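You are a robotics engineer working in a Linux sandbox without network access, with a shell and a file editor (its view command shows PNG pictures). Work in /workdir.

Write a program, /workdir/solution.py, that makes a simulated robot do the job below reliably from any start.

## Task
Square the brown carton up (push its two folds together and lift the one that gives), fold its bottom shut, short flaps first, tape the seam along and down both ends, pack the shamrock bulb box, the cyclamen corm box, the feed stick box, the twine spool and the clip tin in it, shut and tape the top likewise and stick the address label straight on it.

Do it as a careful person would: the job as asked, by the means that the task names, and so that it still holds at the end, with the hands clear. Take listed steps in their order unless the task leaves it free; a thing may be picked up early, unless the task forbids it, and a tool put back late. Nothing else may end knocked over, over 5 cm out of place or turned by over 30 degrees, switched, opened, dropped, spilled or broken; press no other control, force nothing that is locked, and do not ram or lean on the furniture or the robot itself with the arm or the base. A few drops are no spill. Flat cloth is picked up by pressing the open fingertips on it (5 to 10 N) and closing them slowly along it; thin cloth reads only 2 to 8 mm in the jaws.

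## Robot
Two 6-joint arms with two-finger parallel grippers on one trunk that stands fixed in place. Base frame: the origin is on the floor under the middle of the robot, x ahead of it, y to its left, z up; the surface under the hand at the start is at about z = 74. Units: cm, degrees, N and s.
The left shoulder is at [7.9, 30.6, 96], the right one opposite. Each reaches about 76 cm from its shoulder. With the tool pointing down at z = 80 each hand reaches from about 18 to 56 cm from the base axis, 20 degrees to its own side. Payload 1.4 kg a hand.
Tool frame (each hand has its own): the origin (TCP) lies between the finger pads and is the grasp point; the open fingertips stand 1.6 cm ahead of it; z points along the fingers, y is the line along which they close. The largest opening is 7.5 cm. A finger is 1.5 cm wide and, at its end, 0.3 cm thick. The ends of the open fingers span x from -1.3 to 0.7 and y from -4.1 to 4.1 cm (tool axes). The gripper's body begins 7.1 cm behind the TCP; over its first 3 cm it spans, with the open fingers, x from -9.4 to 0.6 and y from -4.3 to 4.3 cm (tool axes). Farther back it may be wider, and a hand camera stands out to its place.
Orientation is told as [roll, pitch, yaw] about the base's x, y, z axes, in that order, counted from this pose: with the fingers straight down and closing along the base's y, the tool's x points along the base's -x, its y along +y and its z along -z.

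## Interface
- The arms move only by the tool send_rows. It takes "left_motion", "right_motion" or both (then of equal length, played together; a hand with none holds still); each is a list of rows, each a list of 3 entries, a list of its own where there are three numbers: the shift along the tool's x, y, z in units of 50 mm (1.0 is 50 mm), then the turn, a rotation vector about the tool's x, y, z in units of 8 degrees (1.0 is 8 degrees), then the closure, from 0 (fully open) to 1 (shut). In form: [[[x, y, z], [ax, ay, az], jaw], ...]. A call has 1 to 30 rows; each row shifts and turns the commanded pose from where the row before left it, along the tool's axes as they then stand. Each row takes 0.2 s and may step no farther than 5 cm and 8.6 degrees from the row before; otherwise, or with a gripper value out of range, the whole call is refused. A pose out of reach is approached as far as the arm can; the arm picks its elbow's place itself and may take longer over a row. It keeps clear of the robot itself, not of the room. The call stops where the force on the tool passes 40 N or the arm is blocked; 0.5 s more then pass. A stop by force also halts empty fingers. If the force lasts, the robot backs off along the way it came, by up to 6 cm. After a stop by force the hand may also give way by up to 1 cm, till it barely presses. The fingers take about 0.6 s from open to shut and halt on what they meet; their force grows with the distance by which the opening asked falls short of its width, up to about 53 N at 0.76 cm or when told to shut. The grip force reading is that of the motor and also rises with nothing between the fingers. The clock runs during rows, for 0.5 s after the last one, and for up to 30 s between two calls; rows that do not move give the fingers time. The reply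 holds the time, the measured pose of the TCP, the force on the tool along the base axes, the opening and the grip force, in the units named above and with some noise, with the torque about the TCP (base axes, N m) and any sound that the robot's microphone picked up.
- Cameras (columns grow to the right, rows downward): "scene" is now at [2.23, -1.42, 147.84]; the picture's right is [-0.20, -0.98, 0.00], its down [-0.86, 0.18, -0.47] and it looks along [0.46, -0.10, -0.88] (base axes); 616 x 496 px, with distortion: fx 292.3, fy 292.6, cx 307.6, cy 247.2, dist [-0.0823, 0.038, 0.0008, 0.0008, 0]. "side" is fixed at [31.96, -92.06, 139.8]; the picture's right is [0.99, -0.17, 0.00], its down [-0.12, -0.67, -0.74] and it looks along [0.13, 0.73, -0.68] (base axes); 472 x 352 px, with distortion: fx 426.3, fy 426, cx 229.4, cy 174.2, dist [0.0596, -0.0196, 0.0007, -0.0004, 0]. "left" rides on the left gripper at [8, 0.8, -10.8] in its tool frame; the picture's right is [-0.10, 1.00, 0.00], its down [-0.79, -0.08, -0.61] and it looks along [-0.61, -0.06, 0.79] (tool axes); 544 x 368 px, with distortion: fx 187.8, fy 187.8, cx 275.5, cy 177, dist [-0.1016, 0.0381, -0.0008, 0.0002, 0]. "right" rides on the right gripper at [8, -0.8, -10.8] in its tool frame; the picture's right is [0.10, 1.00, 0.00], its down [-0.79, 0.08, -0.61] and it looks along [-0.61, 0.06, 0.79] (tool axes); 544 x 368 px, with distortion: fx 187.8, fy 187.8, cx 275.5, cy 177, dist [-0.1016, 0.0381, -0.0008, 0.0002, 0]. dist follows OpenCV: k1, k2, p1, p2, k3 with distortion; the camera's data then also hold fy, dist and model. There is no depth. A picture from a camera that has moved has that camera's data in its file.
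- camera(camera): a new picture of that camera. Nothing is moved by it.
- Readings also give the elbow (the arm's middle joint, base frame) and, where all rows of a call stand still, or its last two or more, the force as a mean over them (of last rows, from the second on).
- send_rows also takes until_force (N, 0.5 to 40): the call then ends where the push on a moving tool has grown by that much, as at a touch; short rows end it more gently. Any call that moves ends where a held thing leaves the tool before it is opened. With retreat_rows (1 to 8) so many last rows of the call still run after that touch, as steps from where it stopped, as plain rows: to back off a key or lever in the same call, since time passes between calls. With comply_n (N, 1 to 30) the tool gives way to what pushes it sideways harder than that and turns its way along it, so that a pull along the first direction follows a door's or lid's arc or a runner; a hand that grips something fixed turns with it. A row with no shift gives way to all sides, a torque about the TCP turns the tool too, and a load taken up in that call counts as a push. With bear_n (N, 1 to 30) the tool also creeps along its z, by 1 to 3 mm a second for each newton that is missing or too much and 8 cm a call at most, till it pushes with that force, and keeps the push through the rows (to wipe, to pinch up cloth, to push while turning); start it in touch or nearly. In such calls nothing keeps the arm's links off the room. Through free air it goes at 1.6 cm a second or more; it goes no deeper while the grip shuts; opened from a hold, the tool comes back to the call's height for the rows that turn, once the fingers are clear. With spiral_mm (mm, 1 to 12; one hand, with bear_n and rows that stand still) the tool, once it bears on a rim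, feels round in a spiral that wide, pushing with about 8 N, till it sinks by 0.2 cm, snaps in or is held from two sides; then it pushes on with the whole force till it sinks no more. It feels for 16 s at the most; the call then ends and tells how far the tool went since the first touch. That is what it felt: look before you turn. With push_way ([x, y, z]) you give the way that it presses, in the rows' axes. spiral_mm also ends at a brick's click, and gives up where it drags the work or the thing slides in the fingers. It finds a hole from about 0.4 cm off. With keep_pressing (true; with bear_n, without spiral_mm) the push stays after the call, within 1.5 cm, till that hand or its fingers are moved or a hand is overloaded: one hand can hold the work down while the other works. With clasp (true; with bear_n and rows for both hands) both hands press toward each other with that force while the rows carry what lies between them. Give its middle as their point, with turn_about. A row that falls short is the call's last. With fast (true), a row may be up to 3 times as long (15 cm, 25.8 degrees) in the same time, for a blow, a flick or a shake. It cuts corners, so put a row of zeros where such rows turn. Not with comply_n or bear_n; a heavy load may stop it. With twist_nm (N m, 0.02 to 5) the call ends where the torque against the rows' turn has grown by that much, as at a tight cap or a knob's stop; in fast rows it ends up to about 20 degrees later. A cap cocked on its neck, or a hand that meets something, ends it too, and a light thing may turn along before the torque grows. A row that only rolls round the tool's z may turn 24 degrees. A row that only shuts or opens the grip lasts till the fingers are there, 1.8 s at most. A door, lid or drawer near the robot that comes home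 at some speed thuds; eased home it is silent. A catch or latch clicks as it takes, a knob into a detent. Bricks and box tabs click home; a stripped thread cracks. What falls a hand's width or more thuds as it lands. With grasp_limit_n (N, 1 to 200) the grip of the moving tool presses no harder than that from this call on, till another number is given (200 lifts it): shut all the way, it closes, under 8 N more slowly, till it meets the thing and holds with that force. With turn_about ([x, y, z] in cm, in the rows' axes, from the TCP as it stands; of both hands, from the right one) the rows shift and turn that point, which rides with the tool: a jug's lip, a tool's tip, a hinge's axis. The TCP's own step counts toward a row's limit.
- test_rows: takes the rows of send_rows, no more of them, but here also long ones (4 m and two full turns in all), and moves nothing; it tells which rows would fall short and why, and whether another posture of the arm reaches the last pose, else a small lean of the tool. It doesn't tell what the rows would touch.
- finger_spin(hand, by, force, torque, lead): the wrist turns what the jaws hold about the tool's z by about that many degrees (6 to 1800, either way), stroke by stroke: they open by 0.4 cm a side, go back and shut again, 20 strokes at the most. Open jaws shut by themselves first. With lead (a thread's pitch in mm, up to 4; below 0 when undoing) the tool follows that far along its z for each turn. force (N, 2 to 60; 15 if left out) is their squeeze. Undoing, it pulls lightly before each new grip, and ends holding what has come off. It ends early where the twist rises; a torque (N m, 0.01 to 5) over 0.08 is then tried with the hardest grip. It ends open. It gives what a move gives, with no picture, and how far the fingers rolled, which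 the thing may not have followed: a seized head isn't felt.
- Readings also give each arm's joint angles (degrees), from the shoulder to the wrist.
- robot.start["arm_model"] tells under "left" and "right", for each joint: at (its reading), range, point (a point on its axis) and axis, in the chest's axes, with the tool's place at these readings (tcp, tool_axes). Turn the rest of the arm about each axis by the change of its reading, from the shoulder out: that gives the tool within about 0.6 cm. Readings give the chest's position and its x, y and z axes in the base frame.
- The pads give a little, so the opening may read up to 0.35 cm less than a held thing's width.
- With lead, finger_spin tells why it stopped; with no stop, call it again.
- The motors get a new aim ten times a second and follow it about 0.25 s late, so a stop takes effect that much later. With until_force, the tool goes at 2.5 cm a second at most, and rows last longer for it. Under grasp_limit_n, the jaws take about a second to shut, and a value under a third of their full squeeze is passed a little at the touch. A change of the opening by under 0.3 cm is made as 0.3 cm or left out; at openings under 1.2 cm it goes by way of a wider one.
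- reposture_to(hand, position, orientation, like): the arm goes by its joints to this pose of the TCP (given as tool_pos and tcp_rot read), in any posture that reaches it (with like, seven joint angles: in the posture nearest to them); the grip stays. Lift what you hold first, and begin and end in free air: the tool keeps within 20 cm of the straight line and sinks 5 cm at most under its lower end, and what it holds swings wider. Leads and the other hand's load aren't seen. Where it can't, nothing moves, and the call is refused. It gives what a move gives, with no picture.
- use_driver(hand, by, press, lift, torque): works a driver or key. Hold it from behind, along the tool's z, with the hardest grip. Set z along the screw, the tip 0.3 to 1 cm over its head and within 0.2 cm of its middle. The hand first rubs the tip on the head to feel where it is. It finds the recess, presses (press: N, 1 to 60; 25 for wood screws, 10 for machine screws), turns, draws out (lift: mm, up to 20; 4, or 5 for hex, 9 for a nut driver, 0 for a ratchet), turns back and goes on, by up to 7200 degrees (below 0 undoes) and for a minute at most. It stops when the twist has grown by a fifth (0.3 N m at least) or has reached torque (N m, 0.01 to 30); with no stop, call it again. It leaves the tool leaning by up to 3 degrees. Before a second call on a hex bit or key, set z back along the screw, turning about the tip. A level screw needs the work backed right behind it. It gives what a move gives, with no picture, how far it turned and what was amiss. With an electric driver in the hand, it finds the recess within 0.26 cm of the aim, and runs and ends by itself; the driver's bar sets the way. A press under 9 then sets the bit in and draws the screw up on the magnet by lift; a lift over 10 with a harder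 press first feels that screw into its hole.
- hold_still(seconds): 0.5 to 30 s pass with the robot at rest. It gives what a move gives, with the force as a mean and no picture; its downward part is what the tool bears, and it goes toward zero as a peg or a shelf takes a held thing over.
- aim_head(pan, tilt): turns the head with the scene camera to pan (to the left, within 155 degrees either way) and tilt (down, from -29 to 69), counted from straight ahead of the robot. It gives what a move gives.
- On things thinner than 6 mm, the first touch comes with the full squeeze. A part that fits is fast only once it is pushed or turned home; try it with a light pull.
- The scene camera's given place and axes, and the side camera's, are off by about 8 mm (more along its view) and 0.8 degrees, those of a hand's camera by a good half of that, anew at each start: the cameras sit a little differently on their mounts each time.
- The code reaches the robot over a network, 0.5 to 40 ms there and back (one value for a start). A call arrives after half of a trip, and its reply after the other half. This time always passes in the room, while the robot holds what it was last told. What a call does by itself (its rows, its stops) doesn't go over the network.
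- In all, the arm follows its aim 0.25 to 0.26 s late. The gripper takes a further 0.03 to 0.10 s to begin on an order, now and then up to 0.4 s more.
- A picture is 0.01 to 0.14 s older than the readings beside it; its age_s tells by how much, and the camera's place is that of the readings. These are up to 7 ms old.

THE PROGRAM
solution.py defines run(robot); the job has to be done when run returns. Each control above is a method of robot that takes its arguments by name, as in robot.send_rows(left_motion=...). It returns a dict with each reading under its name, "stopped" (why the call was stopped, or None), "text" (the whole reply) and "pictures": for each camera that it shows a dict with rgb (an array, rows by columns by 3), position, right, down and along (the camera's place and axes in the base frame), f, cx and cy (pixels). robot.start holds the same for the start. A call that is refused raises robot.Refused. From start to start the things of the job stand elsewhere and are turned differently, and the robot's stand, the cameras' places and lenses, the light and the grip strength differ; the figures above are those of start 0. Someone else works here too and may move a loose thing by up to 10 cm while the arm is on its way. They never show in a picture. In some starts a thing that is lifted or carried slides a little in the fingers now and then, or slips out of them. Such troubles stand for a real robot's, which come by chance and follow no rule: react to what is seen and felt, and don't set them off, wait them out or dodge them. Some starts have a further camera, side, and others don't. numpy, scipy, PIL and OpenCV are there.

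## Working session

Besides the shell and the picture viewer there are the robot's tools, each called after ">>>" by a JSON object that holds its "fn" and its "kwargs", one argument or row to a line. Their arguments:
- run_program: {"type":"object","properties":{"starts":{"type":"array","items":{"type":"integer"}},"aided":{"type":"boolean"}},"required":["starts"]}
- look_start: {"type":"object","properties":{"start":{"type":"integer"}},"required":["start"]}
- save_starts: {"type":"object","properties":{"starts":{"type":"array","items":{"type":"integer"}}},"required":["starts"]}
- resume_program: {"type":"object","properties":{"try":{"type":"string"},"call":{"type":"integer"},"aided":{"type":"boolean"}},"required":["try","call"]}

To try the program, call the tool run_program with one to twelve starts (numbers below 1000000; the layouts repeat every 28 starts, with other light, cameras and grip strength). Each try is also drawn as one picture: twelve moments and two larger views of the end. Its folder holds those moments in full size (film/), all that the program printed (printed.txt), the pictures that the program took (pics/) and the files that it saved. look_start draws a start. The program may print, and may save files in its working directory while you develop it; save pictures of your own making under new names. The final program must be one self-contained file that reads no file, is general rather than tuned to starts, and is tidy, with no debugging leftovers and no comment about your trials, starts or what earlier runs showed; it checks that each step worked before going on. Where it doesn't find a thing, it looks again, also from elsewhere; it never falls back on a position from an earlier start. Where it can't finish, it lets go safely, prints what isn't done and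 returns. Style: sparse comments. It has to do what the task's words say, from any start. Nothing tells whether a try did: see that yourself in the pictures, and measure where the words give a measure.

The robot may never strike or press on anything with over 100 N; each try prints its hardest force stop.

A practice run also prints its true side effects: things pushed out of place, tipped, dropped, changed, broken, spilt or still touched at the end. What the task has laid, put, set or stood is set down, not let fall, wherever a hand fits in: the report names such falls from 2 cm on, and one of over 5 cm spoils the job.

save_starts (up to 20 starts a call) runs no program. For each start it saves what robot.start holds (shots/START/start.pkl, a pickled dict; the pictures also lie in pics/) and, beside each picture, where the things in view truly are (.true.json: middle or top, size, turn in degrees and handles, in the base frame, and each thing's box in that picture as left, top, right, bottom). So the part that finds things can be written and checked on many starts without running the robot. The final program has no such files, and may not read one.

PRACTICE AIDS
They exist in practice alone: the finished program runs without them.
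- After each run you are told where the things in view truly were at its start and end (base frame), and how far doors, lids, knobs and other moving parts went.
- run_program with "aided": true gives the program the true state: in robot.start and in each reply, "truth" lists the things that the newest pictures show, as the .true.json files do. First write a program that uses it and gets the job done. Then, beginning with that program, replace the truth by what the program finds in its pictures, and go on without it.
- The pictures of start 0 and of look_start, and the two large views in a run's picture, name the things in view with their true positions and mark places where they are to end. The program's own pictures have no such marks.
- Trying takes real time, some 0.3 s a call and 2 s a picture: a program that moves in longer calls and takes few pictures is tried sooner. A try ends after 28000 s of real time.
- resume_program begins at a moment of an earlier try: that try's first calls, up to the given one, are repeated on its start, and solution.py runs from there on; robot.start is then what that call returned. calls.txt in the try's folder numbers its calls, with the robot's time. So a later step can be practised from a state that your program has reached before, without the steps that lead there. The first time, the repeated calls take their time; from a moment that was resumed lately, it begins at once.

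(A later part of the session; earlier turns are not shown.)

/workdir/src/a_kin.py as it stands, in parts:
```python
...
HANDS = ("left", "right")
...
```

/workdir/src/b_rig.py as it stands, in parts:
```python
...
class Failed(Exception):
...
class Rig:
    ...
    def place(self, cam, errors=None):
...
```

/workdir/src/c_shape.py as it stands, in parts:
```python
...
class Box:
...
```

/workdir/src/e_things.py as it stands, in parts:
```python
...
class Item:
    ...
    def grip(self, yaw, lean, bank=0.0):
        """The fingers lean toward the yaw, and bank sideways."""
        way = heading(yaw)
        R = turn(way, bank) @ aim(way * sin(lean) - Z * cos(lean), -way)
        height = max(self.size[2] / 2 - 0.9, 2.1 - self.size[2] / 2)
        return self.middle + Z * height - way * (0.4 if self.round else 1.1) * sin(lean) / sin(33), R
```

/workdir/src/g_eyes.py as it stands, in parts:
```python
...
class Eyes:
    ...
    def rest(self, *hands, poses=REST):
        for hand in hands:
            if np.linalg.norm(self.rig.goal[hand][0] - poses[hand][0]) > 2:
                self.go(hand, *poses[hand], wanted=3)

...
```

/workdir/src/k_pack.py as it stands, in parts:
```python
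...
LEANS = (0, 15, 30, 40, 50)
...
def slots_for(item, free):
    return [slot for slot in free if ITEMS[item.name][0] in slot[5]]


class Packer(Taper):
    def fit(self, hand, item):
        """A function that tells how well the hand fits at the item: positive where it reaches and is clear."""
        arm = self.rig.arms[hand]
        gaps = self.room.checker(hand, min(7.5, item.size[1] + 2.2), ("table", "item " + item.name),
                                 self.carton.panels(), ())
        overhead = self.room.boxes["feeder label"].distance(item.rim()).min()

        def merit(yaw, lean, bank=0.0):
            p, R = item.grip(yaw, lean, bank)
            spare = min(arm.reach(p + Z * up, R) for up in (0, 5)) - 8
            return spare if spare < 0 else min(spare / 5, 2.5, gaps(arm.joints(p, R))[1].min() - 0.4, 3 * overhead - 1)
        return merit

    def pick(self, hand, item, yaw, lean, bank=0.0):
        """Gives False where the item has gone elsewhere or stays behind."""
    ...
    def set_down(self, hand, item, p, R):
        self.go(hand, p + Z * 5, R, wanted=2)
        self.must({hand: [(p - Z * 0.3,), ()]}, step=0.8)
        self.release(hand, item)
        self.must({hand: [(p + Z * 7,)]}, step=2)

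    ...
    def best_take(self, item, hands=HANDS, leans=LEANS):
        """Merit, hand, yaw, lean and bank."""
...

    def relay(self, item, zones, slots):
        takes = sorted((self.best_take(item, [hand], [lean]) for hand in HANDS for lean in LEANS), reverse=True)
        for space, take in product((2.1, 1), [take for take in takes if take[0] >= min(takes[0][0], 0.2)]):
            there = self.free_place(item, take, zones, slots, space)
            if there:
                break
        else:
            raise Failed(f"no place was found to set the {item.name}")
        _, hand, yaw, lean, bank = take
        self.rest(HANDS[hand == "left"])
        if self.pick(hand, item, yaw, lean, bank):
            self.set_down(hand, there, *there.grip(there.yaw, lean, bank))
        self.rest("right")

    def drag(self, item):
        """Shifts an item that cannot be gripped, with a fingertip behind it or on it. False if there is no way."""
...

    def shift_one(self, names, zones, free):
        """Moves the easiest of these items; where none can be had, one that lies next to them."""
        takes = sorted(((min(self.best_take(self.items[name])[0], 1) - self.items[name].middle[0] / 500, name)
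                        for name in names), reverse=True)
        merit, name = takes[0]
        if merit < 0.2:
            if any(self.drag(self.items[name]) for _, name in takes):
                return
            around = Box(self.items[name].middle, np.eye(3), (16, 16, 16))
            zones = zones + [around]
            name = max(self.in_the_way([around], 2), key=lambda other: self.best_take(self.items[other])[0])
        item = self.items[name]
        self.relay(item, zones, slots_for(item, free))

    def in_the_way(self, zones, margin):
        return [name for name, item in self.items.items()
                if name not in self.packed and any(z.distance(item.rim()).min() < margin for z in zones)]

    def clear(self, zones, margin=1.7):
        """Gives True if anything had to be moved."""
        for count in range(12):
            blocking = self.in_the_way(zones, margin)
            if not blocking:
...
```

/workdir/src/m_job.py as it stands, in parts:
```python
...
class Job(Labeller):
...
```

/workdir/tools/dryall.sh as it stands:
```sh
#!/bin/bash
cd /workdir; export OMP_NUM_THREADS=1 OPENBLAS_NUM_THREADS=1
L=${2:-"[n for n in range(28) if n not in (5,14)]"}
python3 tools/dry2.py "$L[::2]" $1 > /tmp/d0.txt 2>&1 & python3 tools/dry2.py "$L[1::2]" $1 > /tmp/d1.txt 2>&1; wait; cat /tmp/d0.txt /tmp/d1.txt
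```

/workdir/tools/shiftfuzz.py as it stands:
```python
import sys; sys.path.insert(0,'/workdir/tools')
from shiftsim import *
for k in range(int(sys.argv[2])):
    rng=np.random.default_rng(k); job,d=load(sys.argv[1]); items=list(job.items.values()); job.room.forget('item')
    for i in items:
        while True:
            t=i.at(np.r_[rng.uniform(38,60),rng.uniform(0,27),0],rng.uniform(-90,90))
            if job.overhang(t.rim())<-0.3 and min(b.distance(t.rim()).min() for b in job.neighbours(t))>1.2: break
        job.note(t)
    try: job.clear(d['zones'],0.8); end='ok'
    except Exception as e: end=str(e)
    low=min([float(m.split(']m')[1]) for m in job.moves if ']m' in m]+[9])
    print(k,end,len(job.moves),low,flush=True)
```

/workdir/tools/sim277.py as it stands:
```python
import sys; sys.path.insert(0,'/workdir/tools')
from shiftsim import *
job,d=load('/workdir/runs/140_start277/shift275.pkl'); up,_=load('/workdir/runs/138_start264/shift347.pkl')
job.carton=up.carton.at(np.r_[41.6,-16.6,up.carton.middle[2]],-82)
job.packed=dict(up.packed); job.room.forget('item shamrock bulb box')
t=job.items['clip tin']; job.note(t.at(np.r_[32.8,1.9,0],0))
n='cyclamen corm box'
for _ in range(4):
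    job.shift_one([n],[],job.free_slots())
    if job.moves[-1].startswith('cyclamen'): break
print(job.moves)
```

View /workdir/v/a.png

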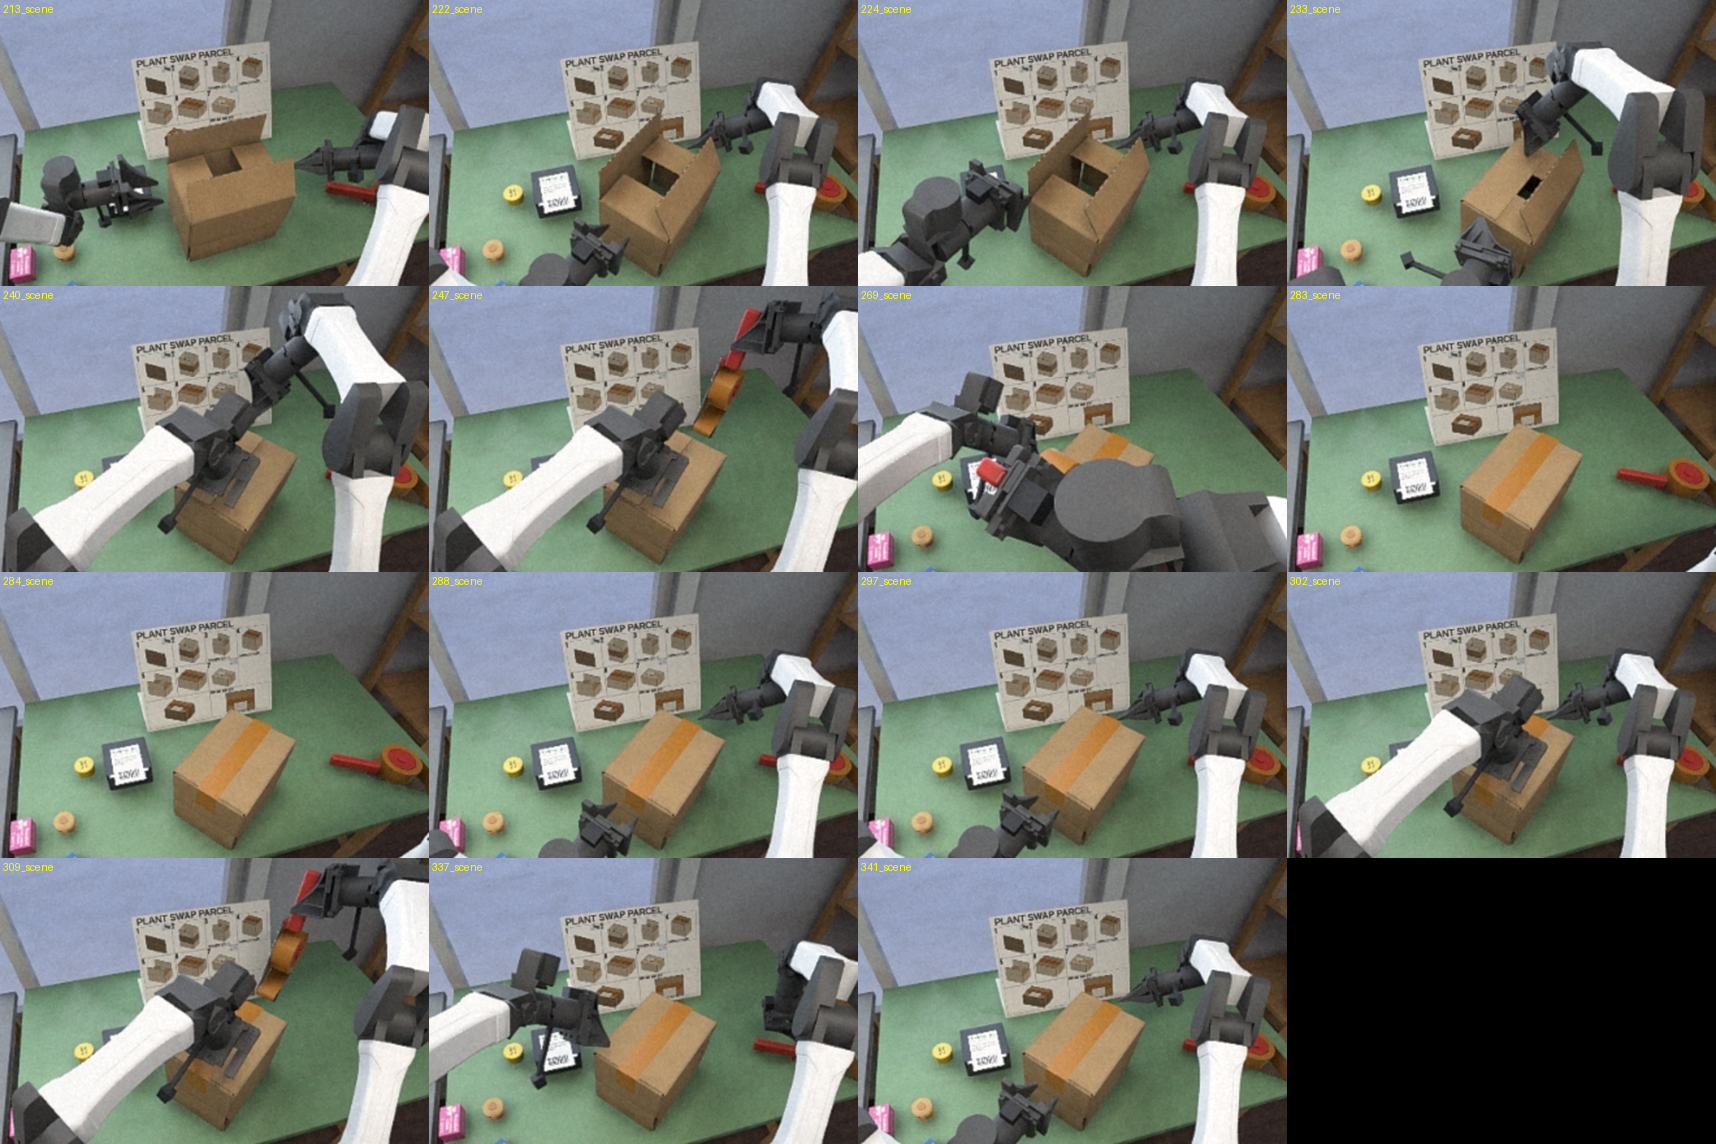

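```bash
cd /workdir && cp old/src27/k_pack.py src/k_pack.py && grep -n "def __init__" -A3 src/h_square.py src/i_fold.py src/j_tape.py src/l_label.py; python3 - <<'X'
p='src/k_pack.py'; s=open(p).read()
a=s.index("    def shift_one(self"); b=s.index("    def in_the_way(self")
s=s[:a]+'''    def shift_one(self, names, zones, free):
        """Moves the easiest of these items; where none can be had, its neighbours in turn, the near ones first."""
        takes = sorted(((min(self.best_take(self.items[name])[0], 1) - self.items[name].middle[0] / 500, name)
                        for name in names), reverse=True)
        merit, name = takes[0]
        item = wanted = self.items[name]
        shifted, self.shifted = self.shifted - {name}, set()

        def ease(other):
            far = np.linalg.norm(other.middle - wanted.middle)
            return self.best_take(other)[0] - 0.3 * far * (far >= 16)

        if merit < 0.2:
            if any(self.drag(self.items[name]) for _, name in takes):
                return
            zones = zones + [Box(wanted.middle, np.eye(3), (16, 16, 16))]
            item = max((i for i in self.items.values() if i.name not in (*self.packed, *shifted)), key=ease)
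        done = self.relay(item, zones, slots_for(item, free))
        if item is not wanted:
            self.shifted = shifted | {item.name} if done else shifted

'''+s[b:]
s=s.replace('''class Packer(Taper):
''','''class Packer(Taper):
    def __init__(self, robot):
        super().__init__(robot)
        self.shifted = set()

''')
s=s.replace('''    def relay(self, item, zones, slots):
        takes = sorted((self.best_take(item, [hand], [lean]) for hand in HANDS for lean in LEANS), reverse=True)
''','''    def relay(self, item, zones, slots):
        """Gives whether the item was set in a new place."""
        takes = sorted((self.best_take(item, [hand], [lean]) for hand in HANDS for lean in LEANS), reverse=True)
        if takes[0][0] < -20:
            raise Failed(f"the {item.name} is out of reach")
''')
s=s.replace('''        if self.pick(hand, item, yaw, lean, bank):
            self.set_down(hand, there, *there.grip(there.yaw, lean, bank))
        self.rest("right")
''','''        held = self.pick(hand, item, yaw, lean, bank)
        if held:
            self.set_down(hand, there, *there.grip(there.yaw, lean, bank))
        self.rest("right")
        return held
''')
open(p,'w').write(s)
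X
diff old/src27/k_pack.py src/k_pack.py; grep -n "shifted" src/*.py | grep -v k_pack; echo NEW; python3 tools/sim277.py; sed -n 1,70p tools/dry2.py | cut -c1-200
```

```text
src/h_square.py:39:    def __init__(self, flat, steps):
src/h_square.py-40-        self.ex, self.ey = ex, ey = flat.axes[:, 0], flat.axes[:, 2]
src/h_square.py-41-        angles = [max(step[0], flat.shear) for step in steps]
src/h_square.py-42-        feet = [vec(*flat.wall(0)[0][:2], TABLE) + ex * (step[1] * (flat.shear < 50) - 1) for step in steps]
21a22,25
>     def __init__(self, robot):
>         super().__init__(robot)
>         self.shifted = set()
> 
149a154
>         """Gives whether the item was set in a new place."""
150a156,157
>         if takes[0][0] < -20:
>             raise Failed(f"the {item.name} is out of reach")
159c166,167
<         if self.pick(hand, item, yaw, lean, bank):
---
>         held = self.pick(hand, item, yaw, lean, bank)
>         if held:
161a170
>         return held
198c207
<         """Moves the easiest of these items; where none can be had, one that lies next to them."""
---
>         """Moves the easiest of these items; where none can be had, its neighbours in turn, the near ones first."""
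201a211,217
>         item = wanted = self.items[name]
>         shifted, self.shifted = self.shifted - {name}, set()
> 
>         def ease(other):
>             far = np.linalg.norm(other.middle - wanted.middle)
>             return self.best_take(other)[0] - 0.3 * far * (far >= 16)
> 
205,210c221,225
<             beside = [i for i in self.items.values()
<                       if i.name not in self.packed and np.linalg.norm(i.middle - self.items[name].middle) < 16]
<             zones = zones + [Box(self.items[name].middle, np.eye(3), (16, 16, 16))]
<             name = max(beside, key=lambda i: self.best_take(i)[0]).name
<         item = self.items[name]
<         self.relay(item, zones, slots_for(item, free))
---
>             zones = zones + [Box(wanted.middle, np.eye(3), (16, 16, 16))]
>             item = max((i for i in self.items.values() if i.name not in (*self.packed, *shifted)), key=ease)
>         done = self.relay(item, zones, slots_for(item, free))
>         if item is not wanted:
>             self.shifted = shifted | {item.name} if done else shifted
NEW
['twine[59.5 18.6]>[32.6 11.6]m2.5', 'drag cyclamen>[57.9 19.8]', 'cyclamen[57.9 19.8]>[42.6 11.6]m2.5']
"""Kinematic dry run of the whole job with ideal perception: dry2.py layouts [-v] [upto step]"""
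import sys,time,traceback
exec(open('/workdir/tools/vis.py').read())
TB=pickle.load(open('/workdir/tools/tables.pkl','rb'))
GUNS={1:(53.9,-45,-4),2:(61,-69,-14),9:(50,-55,7),13:(50,-69,10),20:(47,-73,29),23:(49,-53,29),4:(50,-49,10),5:(50,-49,10),14:(50,-49,10)}
import os
if os.path.exists('/workdir/tools/guns.txt'): GUNS.update({int(l.split()[0]):tuple(map(float,l.split()[1:4])) for l in open('/workdir/tools/guns.txt')})
V='-v' in sys.argv; SEED=int(os.environ.get('SEED',0))
class Fake:
    def __init__(s,start): s.start=dict(start); s.at={}; s.rows=0; s.calls=0
    def send_rows(s,**k):
        r=dict(J.rig.last); r.update(stopped=None,text=''); s.calls+=1
        for h in HANDS:
            if h+'_motion' in k:
                p,R=s.at.get(h) or J.rig.cmd[h]; p=p.copy()
                for d,w,j in k[h+'_motion']:
                    p=p+R@np.array(d)*5; R=R@from_rotvec(np.array(w)*8)
                s.at[h]=(p,R); r[h+'_tool_pos']=p; r[h+'_tcp_rot']=to_rpy(R); r[h+'_opening']=max(7.5*(1-j),J.width if j==1 else 0); n=len(k[h+'_motion'])
        s.rows+=n; return r
    def hold_still(s,seconds): return J.rig.last
    def aim_head(s,pan,tilt): return J.rig.last
def where():
    return '/'.join([f.name for f in traceback.extract_stack() if f.filename=='<string>' and f.name not in ('must','follow','travel','stroke','approach','roll','go','<genexpr>','<listcomp>','play')][-
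def flag(kind,v):
    k=(STEP,where(),kind); FL[k]=max(FL.get(k,0),v)
class Dry(Job):
    width=0
    def survey(s):
        L=layout(N); tb=TB[N][0].copy(); tb[1]={12:30,27:35}.get(N,tb[1]); s.table=tb=np.round(tb/5)*5; fl=true_flat(N); s.carton=lying_carton(fl,heading(fl[2]),2)
        po=poster_box(TB[N][1] if N in (1,2,9,13,20,23) else vec(tb[0]+43,tb[1]-60,0))
        s.room.boxes={"table":table_box(*tb,8),"poster":Box(po.middle+po.axes[:,0],po.axes,po.half*2+(3,2,2))}
        t=L['address label']; s.feeder=vec(*t['centre'][:2],t['yaw']+90); s.room.boxes.update(feeder_boxes(s.feeder,7.5))
        g=vec(*fl[:2],0)+heading(fl[2])*43+heading(fl[2]+90)*5
        s.gun=vec(*GUNS.get(N,(min(g[0],60),g[1],np.clip(fl[2]+100,-15,29)))); s.room.boxes.update(gun_boxes(s.gun))
        for k in ITEMS: s.note(Item(k,L[k]['centre'],L[k]['yaw'],ITEMS[k][1]))
        if SEED:
            rng=np.random.default_rng(SEED*100+N); E=pickle.load(open('/workdir/tools/errors.pkl','rb'))
            for h in HANDS: s.rig.arms[h].errors=E[rng.integers(len(E))][h]; s.rig.sync(h)
            s.room.rng=rng
            for k in list(ITEMS)+[rng.choice(list(ITEMS))]*int(rng.random()<.6):
                far=.4 if type(k) is str else 10; it=s.items[k]
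                for _ in range(50):
                    t=it.at(it.middle+heading(rng.uniform(0,360))*rng.uniform(.3,1)*far,it.yaw+rng.normal()*2*far)
                    if s.overhang(t.rim())<0 and min(b.distance(t.rim()).min() for b in s.neighbours(t))>1:
                        s.note(t); NOTE.extend([f'~{k[:2]}{t.middle[:2].round()}']*(far>1)); break
        s.rest(*HANDS,poses=ASIDE)
    def seek(s,name,*a): s.width=ITEMS[name][1][1] if name in ITEMS else 2.3
    def see_gun(s,*a): return True
    def see_carton(s,*g,**k): s.carton=g[0] if g else s.carton; return s.carton
    def relay(s,item,*a):
        Job.relay(s,item,*a); NOTE.append(f"{item.name[:2]}>{s.items[item.name].middle[0]:.0f},{s.items[item.name].middle[1]:.0f}")
exec(open('/workdir/tools/dry_more.py').read())
Rig.look=lambda s,n:None
_stroke=Room.stroke
def stroke(s,hand,*a,**k):
    r=_stroke(s,hand,*a,**k)
    if s.cost>CT and 'opening_place' not in where() and 'drag' not in where(): flag('cost'+hand[0],s.cost)
    return r
Room.stroke=stroke; CT=12
_play=Rig.play
def play(s,tracks,options):
    for h,t in tracks.items():
        for p,R,j,push in t[::2]+t[-1:]:
            c=s.arms[h].command(p,R,push); r=reachable(h,*c,push[1]); e=np.linalg.norm(rotvec(c[1].T@r[1]))+5*np.linalg.norm(c[0]+c[1]@push[1]-r[0]-r[1]@push[1])
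            if e>4: flag('reach'+h[0],e)
            pts=np.vstack([*hand_points(round(max(7.5*(1-j),0),1)),J.room.held[h]])@R.T+p
            for k,b in J.room.boxes.items():
                d=b.distance(pts).min()
                if d<0.1 and k!='table' and not (k.startswith('gun') and 'gun' in where()) and not (k.startswith('feeder l') and 'label' in where()) and not (k.startswith('item') and (where().endswith
    return _play(s,tracks,options)
```

```bash
cd /workdir && python3 - <<'X'
p='tools/dry2.py'; s=open(p).read()
s=s.replace("        Job.relay(s,item,*a); NOTE","        r=Job.relay(s,item,*a); NOTE").replace("""{s.items[item.name].middle[1]:.0f}")
""","""{s.items[item.name].middle[1]:.0f}"); return r
""")
open(p,'w').write(s)
X
grep -n "src" tools/vis.py tools/dry_more.py | cut -c1-200
export OMP_NUM_THREADS=1 OPENBLAS_NUM_THREADS=1
timeout 500 python3 tools/shiftfuzz.py /workdir/runs/138_start264/shift263.pkl 90 > /tmp/f_new.txt 2>&1; wc -l < /tmp/f_new.txt; diff -y --suppress-common-lines /tmp/f_old.txt /tmp/f_new.txt
```

```text
tools/vis.py:4:for _f in sorted(glob.glob('/workdir/src/*.py')): exec(open(_f).read())
90
29 the work place could not be cleared 12 1.8		      |	29 ok 5 1.2
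```

```bash
cd /workdir && time timeout 570 tools/dryall.sh 7 | cut -c1-190
```

```text
real	9m30.014s
user	0m0.006s
sys	0m0.004s
```

```bash
cd /workdir && pgrep -af dry2.py | cut -c1-120; cat /tmp/d0.txt /tmp/d1.txt | cut -c1-170; nproc
```

```text
0/0: tw>33,10 fe>38,2 cy>36,20 [r-59 l1] | d R d d d R cy>36,20 R d | sh>43,12 nodrag-fe tw>33,17 fe>36,4 cl>36,2 43s 
     2:carry/clasp_plan costr 14; 3:fold_flaps/fold_short reachr 4.3; 4:carry/clasp_plan costr 46; 4:tape_seam/hold_shut reachr 6; 4:tape_seam/take_gun reachr 6; 5:carry/
2/0: cy>40,4 tw>38,14 fe>48,14 [r-67 l18] | d R d d d R cy>40,24 fe>48,14 R d | sh>40,4 cy>40,4 cl>40,4 58s 
     4:carry/clasp_plan costr 51; 5:carry/clasp_plan costr 53; 5:landing_cost/clasp_plan costl 27
4/0: cl>36,34 fe>36,24 [r-61 l50] | d R d d d R R d | sh>36,4 cy>36,4 tw>33,4 cl>36,4 52s 
     3:fold_flaps/fold_short reachr 4.1; 4:carry/clasp_plan costr 46; 4:tape_seam/hold_shut reachr 6; 4:tape_seam/take_gun reachr 5; 5:carry/clasp_plan costr 46
7/0: fe>40,32 cy>56,17 [r-60 l50] | d R d d d R R d | sh>40,4 drag-cy[-4. -3.] cy>40,4 fe>40,4 tw>38,4 cl>40,4 45s 
     4:carry/clasp_plan costr 51; 5:carry/clasp_plan costr 52
9/0: sh>30,14 fe>40,12 slide[-2.  4.]-15 [r-58 l2] | d R d d d fe>36,4 R R d | cy>30,17 tw>28,-0 cl>30,-0 61s 
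     1:squaring_cost/cracking costr 21; 4:carry/clasp_plan costr 46; 4:tape_seam/hold_shut reachr 6; 4:tape_seam/take_gun reachr 5; 5:carry/clasp_plan costr 46
11/0: sh>36,30 drag-cy[-5.  0.] cy>53,32 slide[-7.  4.]-19 [r-68 l57] | d R d d d R R d | sh>36,-0 cy>36,-0 fe>36,-0 cl>36,-3 72s 
     1:squaring_cost/cracking costr 27; 1:squaring_cost/bracing costl 92; 4:carry/clasp_plan costr 46; 4:tape_seam/hold_shut reachr 6; 4:tape_seam/take_gun reachr 6; 5:ca
13/0: tw>33,2 sh>36,12 slide[-8.  0.]0 [r-70 l40] | d R d d d R R d | nodrag-cy fe>46,-3 drag-cy[-11.   4.] cy>36,12 cl>36,-3 73s 
     1:squaring_cost/bracing costl 169; 1:squaring_cost/cracking costr 40; 3:fold_flaps/fold_short reachr 4.4; 4:carry/clasp_plan costr 39; 4:_c/carry reachr 4.9; 4:tape_
16/0: cy>30,32 fe>53,22 [r-60 l50] | d R d d d R R d | sh>30,-3 cy>33,-6 fe>30,-6 cl>30,-8 65s 
     4:carry/clasp_plan costr 53; 4:tape_seam/hold_shut reachr 6; 4:tape_seam/take_gun reachr 6; 5:carry/clasp_plan costr 51; 5:_c/carry hitl feeder 0.4; 6:relay/rest rea
18/0: sh>40,20 cy>53,17 slide[-2. -0.]-12 [r-58 l52] | d R d d d R R d | cy>40,4 fe>40,4 tw>38,4 cl>40,4 73s 
     1:squaring_cost/cracking costr 28; 4:carry/clasp_plan costr 51; 5:carry/clasp_plan costr 52
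1/0: cy>30,27 slide[-3. -0.]9 [r-68 l17] | d R d d d R R d | sh>30,4 fe>30,4 drag-tw[-1.  8.] tw>28,4 cl>30,4 49s 
     1:squaring_cost/bracing costl 44; 2:_c/carry hitl feeder l 0.7; 4:carry/clasp_plan costr 46; 4:tape_seam/hold_shut reachr 6; 4:tape_seam/take_gun reachr 6; 5:carry/c
3/0: cy>40,7 [r-58 l2] | d R d d d R R d | sh>40,20 cy>40,4 drag-fe[-5.  0.] fe>40,4 tw>38,4 cl>40,4 52s 
     3:fold_flaps/fold_short reachr 4.4; 4:carry/clasp_plan costr 51; 5:carry/clasp_plan costr 52; 5:landing_cost/clasp_plan costl 20
6/0: cy>30,14 slide[-3. -0.]-17 [r-58 l2] | d R d d d R fe>43,-3 tw>28,-6 R d | sh>36,4 fe>33,2 cl>30,-3 57s 
     1:squaring_cost/cracking costr 21; 2:carry/clasp_plan costr 24; 4:carry/clasp_plan costr 71; 4:tape_seam/hold_shut reachr 7; 4:tape_seam/take_gun reachr 7; 5:carry/c
8/0: fe>48,17 tw>33,7 slide[-13.   3.]-31 [r-68 l-8] | d R d d d R R d | sh>43,7 cy>36,17 cl>36,4 68s 
     1:squaring_cost/cracking costr 66; 4:carry/clasp_plan costr 46; 4:tape_seam/hold_shut reachr 6; 4:tape_seam/take_gun reachr 6; 5:carry/clasp_plan costr 46
10/0: cl>30,22 sh>40,22 fe>50,14 drag-cy[-5. -0.] cy>58,24 slide[-2.  3.]17 [r-68 l42] | d R d d d R R d | cy>30,-6 cl>30,-8 84s 
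     1:squaring_cost/bracing costl 116; 1:squaring_cost/cracking costr 47; 2:_c/carry hitl feeder l 0.2; 4:carry/clasp_plan costr 71; 4:tape_seam/hold_shut reachr 7; 4:ta
12/0: sh>40,27 cy>50,4 [r-59 l1] | d R d d d R cl>66,22 R d | sh>40,7 drag-cy[-5. -0.] cy>40,4 fe>40,4 tw>38,4 cl>40,4 76s 
     4:carry/clasp_plan costr 51; 5:carry/clasp_plan costr 52; 5:landing_cost/clasp_plan costl 19; 5:_c/carry hitl feeder l 0.2
15/0: sh>48,24 cl>50,34 slide[-0.  3.]24 [r-58 l52] | d R d d d R R d | sh>36,4 cy>36,4 fe>36,4 tw>33,4 cl>36,4 84s 
     1:squaring_cost/bracing costl 156; 3:fold_flaps/fold_short reachr 4.1; 4:carry/clasp_plan costr 46; 4:tape_seam/hold_shut reachr 6; 4:tape_seam/take_gun reachr 5; 5:
17/0: slide[-3. -1.]-23 [r-58 l2] | d R d d d R R d | drag-cy[-5. -0.] cy>30,-0 tw>28,-0 cl>30,-0 66s 
     1:squaring_cost/cracking costr 18; 2:carry/clasp_plan costr 16; 4:carry/clasp_plan costr 67; 4:tape_seam/hold_shut reachr 7; 4:tape_seam/take_gun reachr 7; 5:carry/c
2
```

```bash
cd /workdir && grep -ciE "fail|error|reach$" /tmp/d0.txt /tmp/d1.txt; timeout 570 tools/dryall.sh 7 "[25,19,20,21,22,23,24,26,27]" | grep -vE "^     [0-9]:" | cut -c1-190; cat src/*.py > solution.py; python3 -m py_compile solution.py; awk 'length>120' solution.py | wc -l; cp -r src old/src29; cp solution.py old/final_141.py
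```

```text
/tmp/d0.txt:0
/tmp/d1.txt:0
25/0: cl>36,14 drag-sh[-4. -3.] sh>48,17 slide[-3.  3.]-18 [r-58 l67] | d R d d d R R d | nodrag-cy tw>33,4 drag-cy[-15.   5.] cy>48,17 fe>46,17 76s 
20/0: sh>30,-0 cy>30,12 slide[-3. -1.]-21 [r-59 l27] | d R d d d R R d | drag-cl[-4.  3.] cl>30,-10 59s 
22/0: sh>30,24 drag-cy[-5. -0.] cy>43,27 [r-60 l50] | d R d d d R R d | cy>30,-6 fe>30,-3 cl>30,-10 46s 
24/0: cy>26,30 [r-62 l23] | d R d d d R R d | fe>26,-3 cl>28,-8 41s 
27/0: sh>40,30 [r-59 l51] | d R d d d R R d | sh>40,4 drag-cy[-5.  0.] cy>40,4 fe>40,4 tw>38,4 cl>40,4 42s 
19/0: tw>33,2 cy>36,12 [r-79 l46] | d R d d d R R d | sh>46,7 fe>36,12 cl>36,4 53s 
21/0: fe>36,10 tw>33,20 sh>36,30 slide[-6.  4.]13 [r-48 l17] | d R d d d R fe>43,20 R d | sh>36,4 cy>36,4 cl>36,2 64s 
23/0: cy>30,22 fe>40,22 slide[-3. -0.]-17 [r-58 l2] | d R d d d R R d | sh>30,4 tw>28,4 cl>30,4 46s 
26/0: sh>30,24 fe>30,37 [r-60 l50] | d R d d d R R d | cy>30,2 fe>33,-0 tw>28,-0 cl>30,-0 52s 
0
```

>>> {"fn": "run_program", "kwargs": {
  "starts": [305,320,285,286,287,288,289,290,291,293,294,295]
}}

```text
start 305: the program ran to its end; ended at 1470 s after 544 calls; force stops 0; side effects: none; picture: runs/141_start305/film.png
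truly, at the start (base frame, cm): brown carton middle [49.6, -24.2, 74.2], turned -70.0 degrees; shamrock bulb box middle [45.1, 9.9, 76.0], turned 62.0 degrees; brown carton inside top [45.4, -25.8, 82.8], turned -70.0 degrees; cyclamen corm box middle [72.7, 14.5, 76.0], turned 65.0 degrees; feed stick box middle [39.6, 26.8, 75.2], turned 88.0 degrees; twine spool middle [59.6, 18.9, 75.9], turned 159.0 degrees; clip tin middle [39.7, -5.6, 75.5], turned 16.0 degrees; address label middle [55.4, 5.4, 81.5], turned -101.0 degrees; brown carton left bottom flap middle [40.0, -24.0, 74.9], turned to 0.0 degrees (shut 90.0, open 0.0); brown carton front bottom flap middle [40.8, -27.5, 74.2], turned to 0.0 degrees (shut 90.0, open 0.0); brown carton left wall middle [48.4, -20.9, 74.9], turned to 2.0 degrees (shut 90.0, open 0.0); brown carton back bottom flap middle [46.7, -43.4, 75.2], turned to 0.0 degrees (shut 90.0, open 0.0); brown carton left top flap middle [56.8, -17.8, 74.9], turned to 0.0 degrees (shut 90.0, open 0.0); spider plantlet middle [49.9, 63.3, 79.8], turned 90.0 degrees; brown carton front top flap middle [58.4, -21.0, 74.2], turned to 0.0 degrees (shut 90.0, open 0.0); brown carton right bottom flap middle [48.3, -46.6, 74.5], turned to -0.0 degrees (shut 90.0, open 0.0)
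truly, at the end (base frame, cm): brown carton inside top [43.3, -18.9, 74.8], turned -43.0 degrees; cyclamen corm box middle [46.1, -25.1, 76.7], turned -41.0 degrees; feed stick box middle [41.6, -12.0, 75.9], turned 139.0 degrees; twine spool middle [36.8, -16.1, 76.6], turned 86.0 degrees; clip tin middle [41.8, -20.2, 75.8], turned -67.0 degrees; address label middle [39.8, -21.1, 84.5], turned -132.0 degrees; spider plantlet middle [49.9, 63.3, 79.8], turned 90.0 degrees; brown carton back wall middle [37.4, -25.2, 79.2], turned to 89.9 degrees (shut 90.0, open 0.0); brown carton back top flap middle [40.3, -22.1, 84.3], turned to 90.2 degrees (shut 90.0, open 0.0); brown carton right top flap middle [49.1, -24.2, 83.9], turned to 89.9 degrees (shut 90.0, open 0.0); spider plantlet middle [56.9, 63.3, 79.8], turned 90.0 degrees; red tape gun middle [53.8, -63.7, 76.9], turned 2.0 degrees; brown carton back bottom flap middle [40.3, -22.1, 74.2], turned to 90.0 degrees (shut 90.0, open 0.0); blue vial middle [51.5, 74.0, 78.1], turned 90.0 degrees; brown carton left top flap middle [37.5, -13.5, 83.9], turned to 89.9 degrees (shut 90.0, open 0.0)
truly, parts that move: brown carton left bottom flap turns from 90 (shut) to 0 (open) degrees: 0 at the start, 0 to 132 on the way, 89.7 at the end; brown carton front bottom flap turns from 90 (shut) to 0 (open) degrees: 0 at the start, -0.2 to 90.3 on the way, 90 at the end; brown carton left wall turns from 90 (shut) to 0 (open) degrees: 2 at the start, 2 to 135 on the way, 90.1 at the end; brown carton back bottom flap turns from 90 (shut) to 0 (open) degrees: 0 at the start, 0 to 90.3 on the way, 90 at the end; brown carton left top flap turns from 90 (shut) to 0 (open) degrees: 0 at the start, 0 to 126.4 on the way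, 89.9 at the end; brown carton front top flap turns from 90 (shut) to 0 (open) degrees: 0 at the start, 0 to 90.3 on the way, 90.2 at the end; brown carton right bottom flap turns from 90 (shut) to 0 (open) degrees: -0 at the start, -0 to 130.2 on the way, 89.7 at the end; brown carton back wall turns from 90 (shut) to 0 (open) degrees: 178 at the start, 45 to 178 on the way, 89.9 at the end
The parcel is packed, taped and labelled.

start 320: the program ran to its end; ended at 1528 s after 580 calls; force stops 0; side effects: none; picture: runs/141_start320/film.png
truly, at the start (base frame, cm): brown carton middle [48.8, -24.5, 74.2], turned -89.0 degrees; shamrock bulb box middle [43.8, -1.5, 76.0], turned -69.0 degrees; brown carton inside top [44.3, -24.6, 82.8], turned -89.0 degrees; cyclamen corm box middle [52.9, -3.2, 76.0], turned -85.0 degrees; feed stick box middle [44.7, 16.2, 75.2], turned -8.0 degrees; twine spool middle [55.8, 20.2, 75.9], turned 106.0 degrees; clip tin middle [43.0, 7.8, 75.5], turned -4.0 degrees; address label middle [62.0, 4.5, 81.5], turned -87.0 degrees; brown carton left bottom flap middle [39.7, -21.1, 74.9], turned to 0.0 degrees (shut 90.0, open 0.0); brown carton front bottom flap middle [39.4, -24.6, 74.2], turned to 0.0 degrees (shut 90.0, open 0.0); brown carton left wall middle [48.7, -21.0, 74.9], turned to 2.0 degrees (shut 90.0, open 0.0); spider plantlet middle [54.9, 58.3, 79.8], turned 90.0 degrees; brown carton back bottom flap middle [39.6, -41.6, 75.2], turned to 0.0 degrees (shut 90.0, open 0.0); brown carton left top flap middle [57.7, -20.9, 74.9], turned to 0.0 degrees (shut 90.0, open 0.0); brown carton front top flap middle [58.2, -24.4, 74.2], turned to 0.0 degrees (shut 90.0, open 0.0); brown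 carton right bottom flap middle [40.0, -45.1, 74.5], turned to -0.0 degrees (shut 90.0, open 0.0)
truly, at the end (base frame, cm): shamrock bulb box middle [51.5, -19.5, 76.7], turned -39.0 degrees; brown carton inside top [44.5, -18.5, 74.8], turned -41.0 degrees; cyclamen corm box middle [47.7, -24.6, 76.7], turned -38.0 degrees; feed stick box middle [42.7, -11.0, 75.9], turned -39.0 degrees; twine spool middle [37.9, -14.8, 76.6], turned 165.0 degrees; clip tin middle [42.9, -19.3, 75.8], turned -10.0 degrees; address label middle [41.1, -20.8, 84.5], turned -128.0 degrees; brown carton back wall middle [38.9, -25.1, 79.2], turned to 90.1 degrees (shut 90.0, open 0.0); spider plantlet middle [54.9, 58.3, 79.8], turned 90.0 degrees; brown carton back top flap middle [41.7, -21.8, 84.3], turned to 90.2 degrees (shut 90.0, open 0.0); brown carton right top flap middle [50.5, -23.6, 83.9], turned to 89.9 degrees (shut 90.0, open 0.0); spider plantlet middle [61.9, 58.3, 79.8], turned 90.0 degrees
truly, parts that move: brown carton left bottom flap turns from 90 (shut) to 0 (open) degrees: 0 at the start, 0 to 127.6 on the way, 89.7 at the end; brown carton front bottom flap turns from 90 (shut) to 0 (open) degrees: 0 at the start, -1.4 to 90.3 on the way, 90 at the end; brown carton left wall turns from 90 (shut) to 0 (open) degrees: 2 at the start, 2 to 110.9 on the way, 89.9 at the end; brown carton back bottom flap turns from 90 (shut) to 0 (open) degrees: 0 at the start, 0 to 90.3 on the way, 90 at the end; brown carton left top flap turns from 90 (shut) to 0 (open) degrees: 0 at the start, 0 to 126.9 on the way, 89.9 at the end; brown carton front top flap turns from 90 (shut) to 0 (open) degrees: 0 at the start, 0 to 90.3 on the way, 89.4 at the end; brown carton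 right bottom flap turns from 90 (shut) to 0 (open) degrees: -0 at the start, -0 to 128.6 on the way, 89.7 at the end; brown carton back wall turns from 90 (shut) to 0 (open) degrees: 178 at the start, 45 to 178 on the way, 90.1 at the end
Trouble in packing: the cyclamen corm box has slipped from the right hand.
The parcel is packed, taped and labelled.

start 285: the program ran to its end; ended at 1501 s after 588 calls; force stops 0; side effects: none; picture: runs/141_start285/film.png
truly, at the start (base frame, cm): shamrock bulb box middle [36.1, 16.7, 76.0], turned 100.0 degrees; brown carton inside top [45.0, -6.5, 82.8], turned -90.0 degrees; cyclamen corm box middle [42.3, 31.1, 76.0], turned -64.0 degrees; feed stick box middle [33.5, 32.5, 75.2], turned -106.0 degrees; twine spool middle [54.3, 35.0, 75.9], turned -68.0 degrees; clip tin middle [48.1, 18.3, 75.5], turned -79.0 degrees; address label middle [59.0, 14.0, 81.5], turned -90.0 degrees; brown carton left bottom flap middle [40.5, -3.0, 74.9], turned to 0.0 degrees (shut 90.0, open 0.0); brown carton front bottom flap middle [40.1, -6.5, 74.2], turned to 0.0 degrees (shut 90.0, open 0.0); brown carton back bottom flap middle [40.1, -23.5, 75.2], turned to 0.0 degrees (shut 90.0, open 0.0); brown carton left wall middle [49.5, -3.0, 74.9], turned to 2.0 degrees (shut 90.0, open 0.0); brown carton right bottom flap middle [40.5, -27.0, 74.5], turned to -0.0 degrees (shut 90.0, open 0.0); label feeder middle [61.6, 14.0, 77.7], turned -90.0 degrees; brown carton back wall middle [49.5, -23.5, 75.2], turned to 178.0 degrees (shut 90.0, open 0.0); brown carton right wall middle [49.5, -27.0, 74.5], turned to 2.0 degrees (shut 90.0, open 0.0); brown carton left top flap middle [58.5, -3.0, 74.9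], turned to 0.0 degrees (shut 90.0, open 0.0)
truly, at the end (base frame, cm): brown carton middle [50.6, -12.3, 79.2], turned -44.0 degrees; shamrock bulb box middle [51.5, -19.6, 76.7], turned 135.0 degrees; brown carton inside top [44.6, -18.5, 74.8], turned -44.0 degrees; cyclamen corm box middle [47.4, -24.6, 76.7], turned -43.0 degrees; twine spool middle [42.8, -19.4, 76.2], turned -11.0 degrees; clip tin middle [37.9, -15.4, 76.2], turned -2.0 degrees; address label middle [41.3, -20.9, 84.5], turned -132.0 degrees; red tape gun middle [49.9, -49.5, 76.9], turned 9.0 degrees; brown carton back wall middle [38.6, -24.9, 79.2], turned to 90.2 degrees (shut 90.0, open 0.0); brown carton back top flap middle [41.6, -21.7, 84.3], turned to 90.2 degrees (shut 90.0, open 0.0); brown carton right top flap middle [50.3, -24.0, 83.9], turned to 90.0 degrees (shut 90.0, open 0.0); spider plantlet middle [49.9, 73.3, 79.8], turned 90.0 degrees; brown carton right wall middle [53.4, -27.0, 79.2], turned to 89.8 degrees (shut 90.0, open 0.0); brown carton back bottom flap middle [41.6, -21.7, 74.2], turned to 90.0 degrees (shut 90.0, open 0.0)
truly, parts that move: brown carton left bottom flap turns from 90 (shut) to 0 (open) degrees: 0 at the start, 0 to 134.8 on the way, 89.7 at the end; brown carton front bottom flap turns from 90 (shut) to 0 (open) degrees: 0 at the start, -0.2 to 90.3 on the way, 90 at the end; brown carton back bottom flap turns from 90 (shut) to 0 (open) degrees: 0 at the start, 0 to 90.3 on the way, 90 at the end; brown carton left wall turns from 90 (shut) to 0 (open) degrees: 2 at the start, 2 to 110.9 on the way, 89.8 at the end; brown carton right bottom flap turns from 90 (shut) to 0 (open) degrees: -0 at the start, -0 to 129.4 on the way,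 89.7 at the end; brown carton back wall turns from 90 (shut) to 0 (open) degrees: 178 at the start, 45 to 178 on the way, 90.2 at the end; brown carton right wall turns from 90 (shut) to 0 (open) degrees: 2 at the start, 2 to 135 on the way, 89.8 at the end; brown carton left top flap turns from 90 (shut) to 0 (open) degrees: 0 at the start, 0 to 125.6 on the way, 90 at the end
Trouble in shutting and taping the top: the tape gun has slipped from the right hand.
The parcel is packed, taped and labelled.

start 286: the program ran to its end; ended at 1469 s after 578 calls; force stops 0; side effects: none; picture: runs/141_start286/film.png
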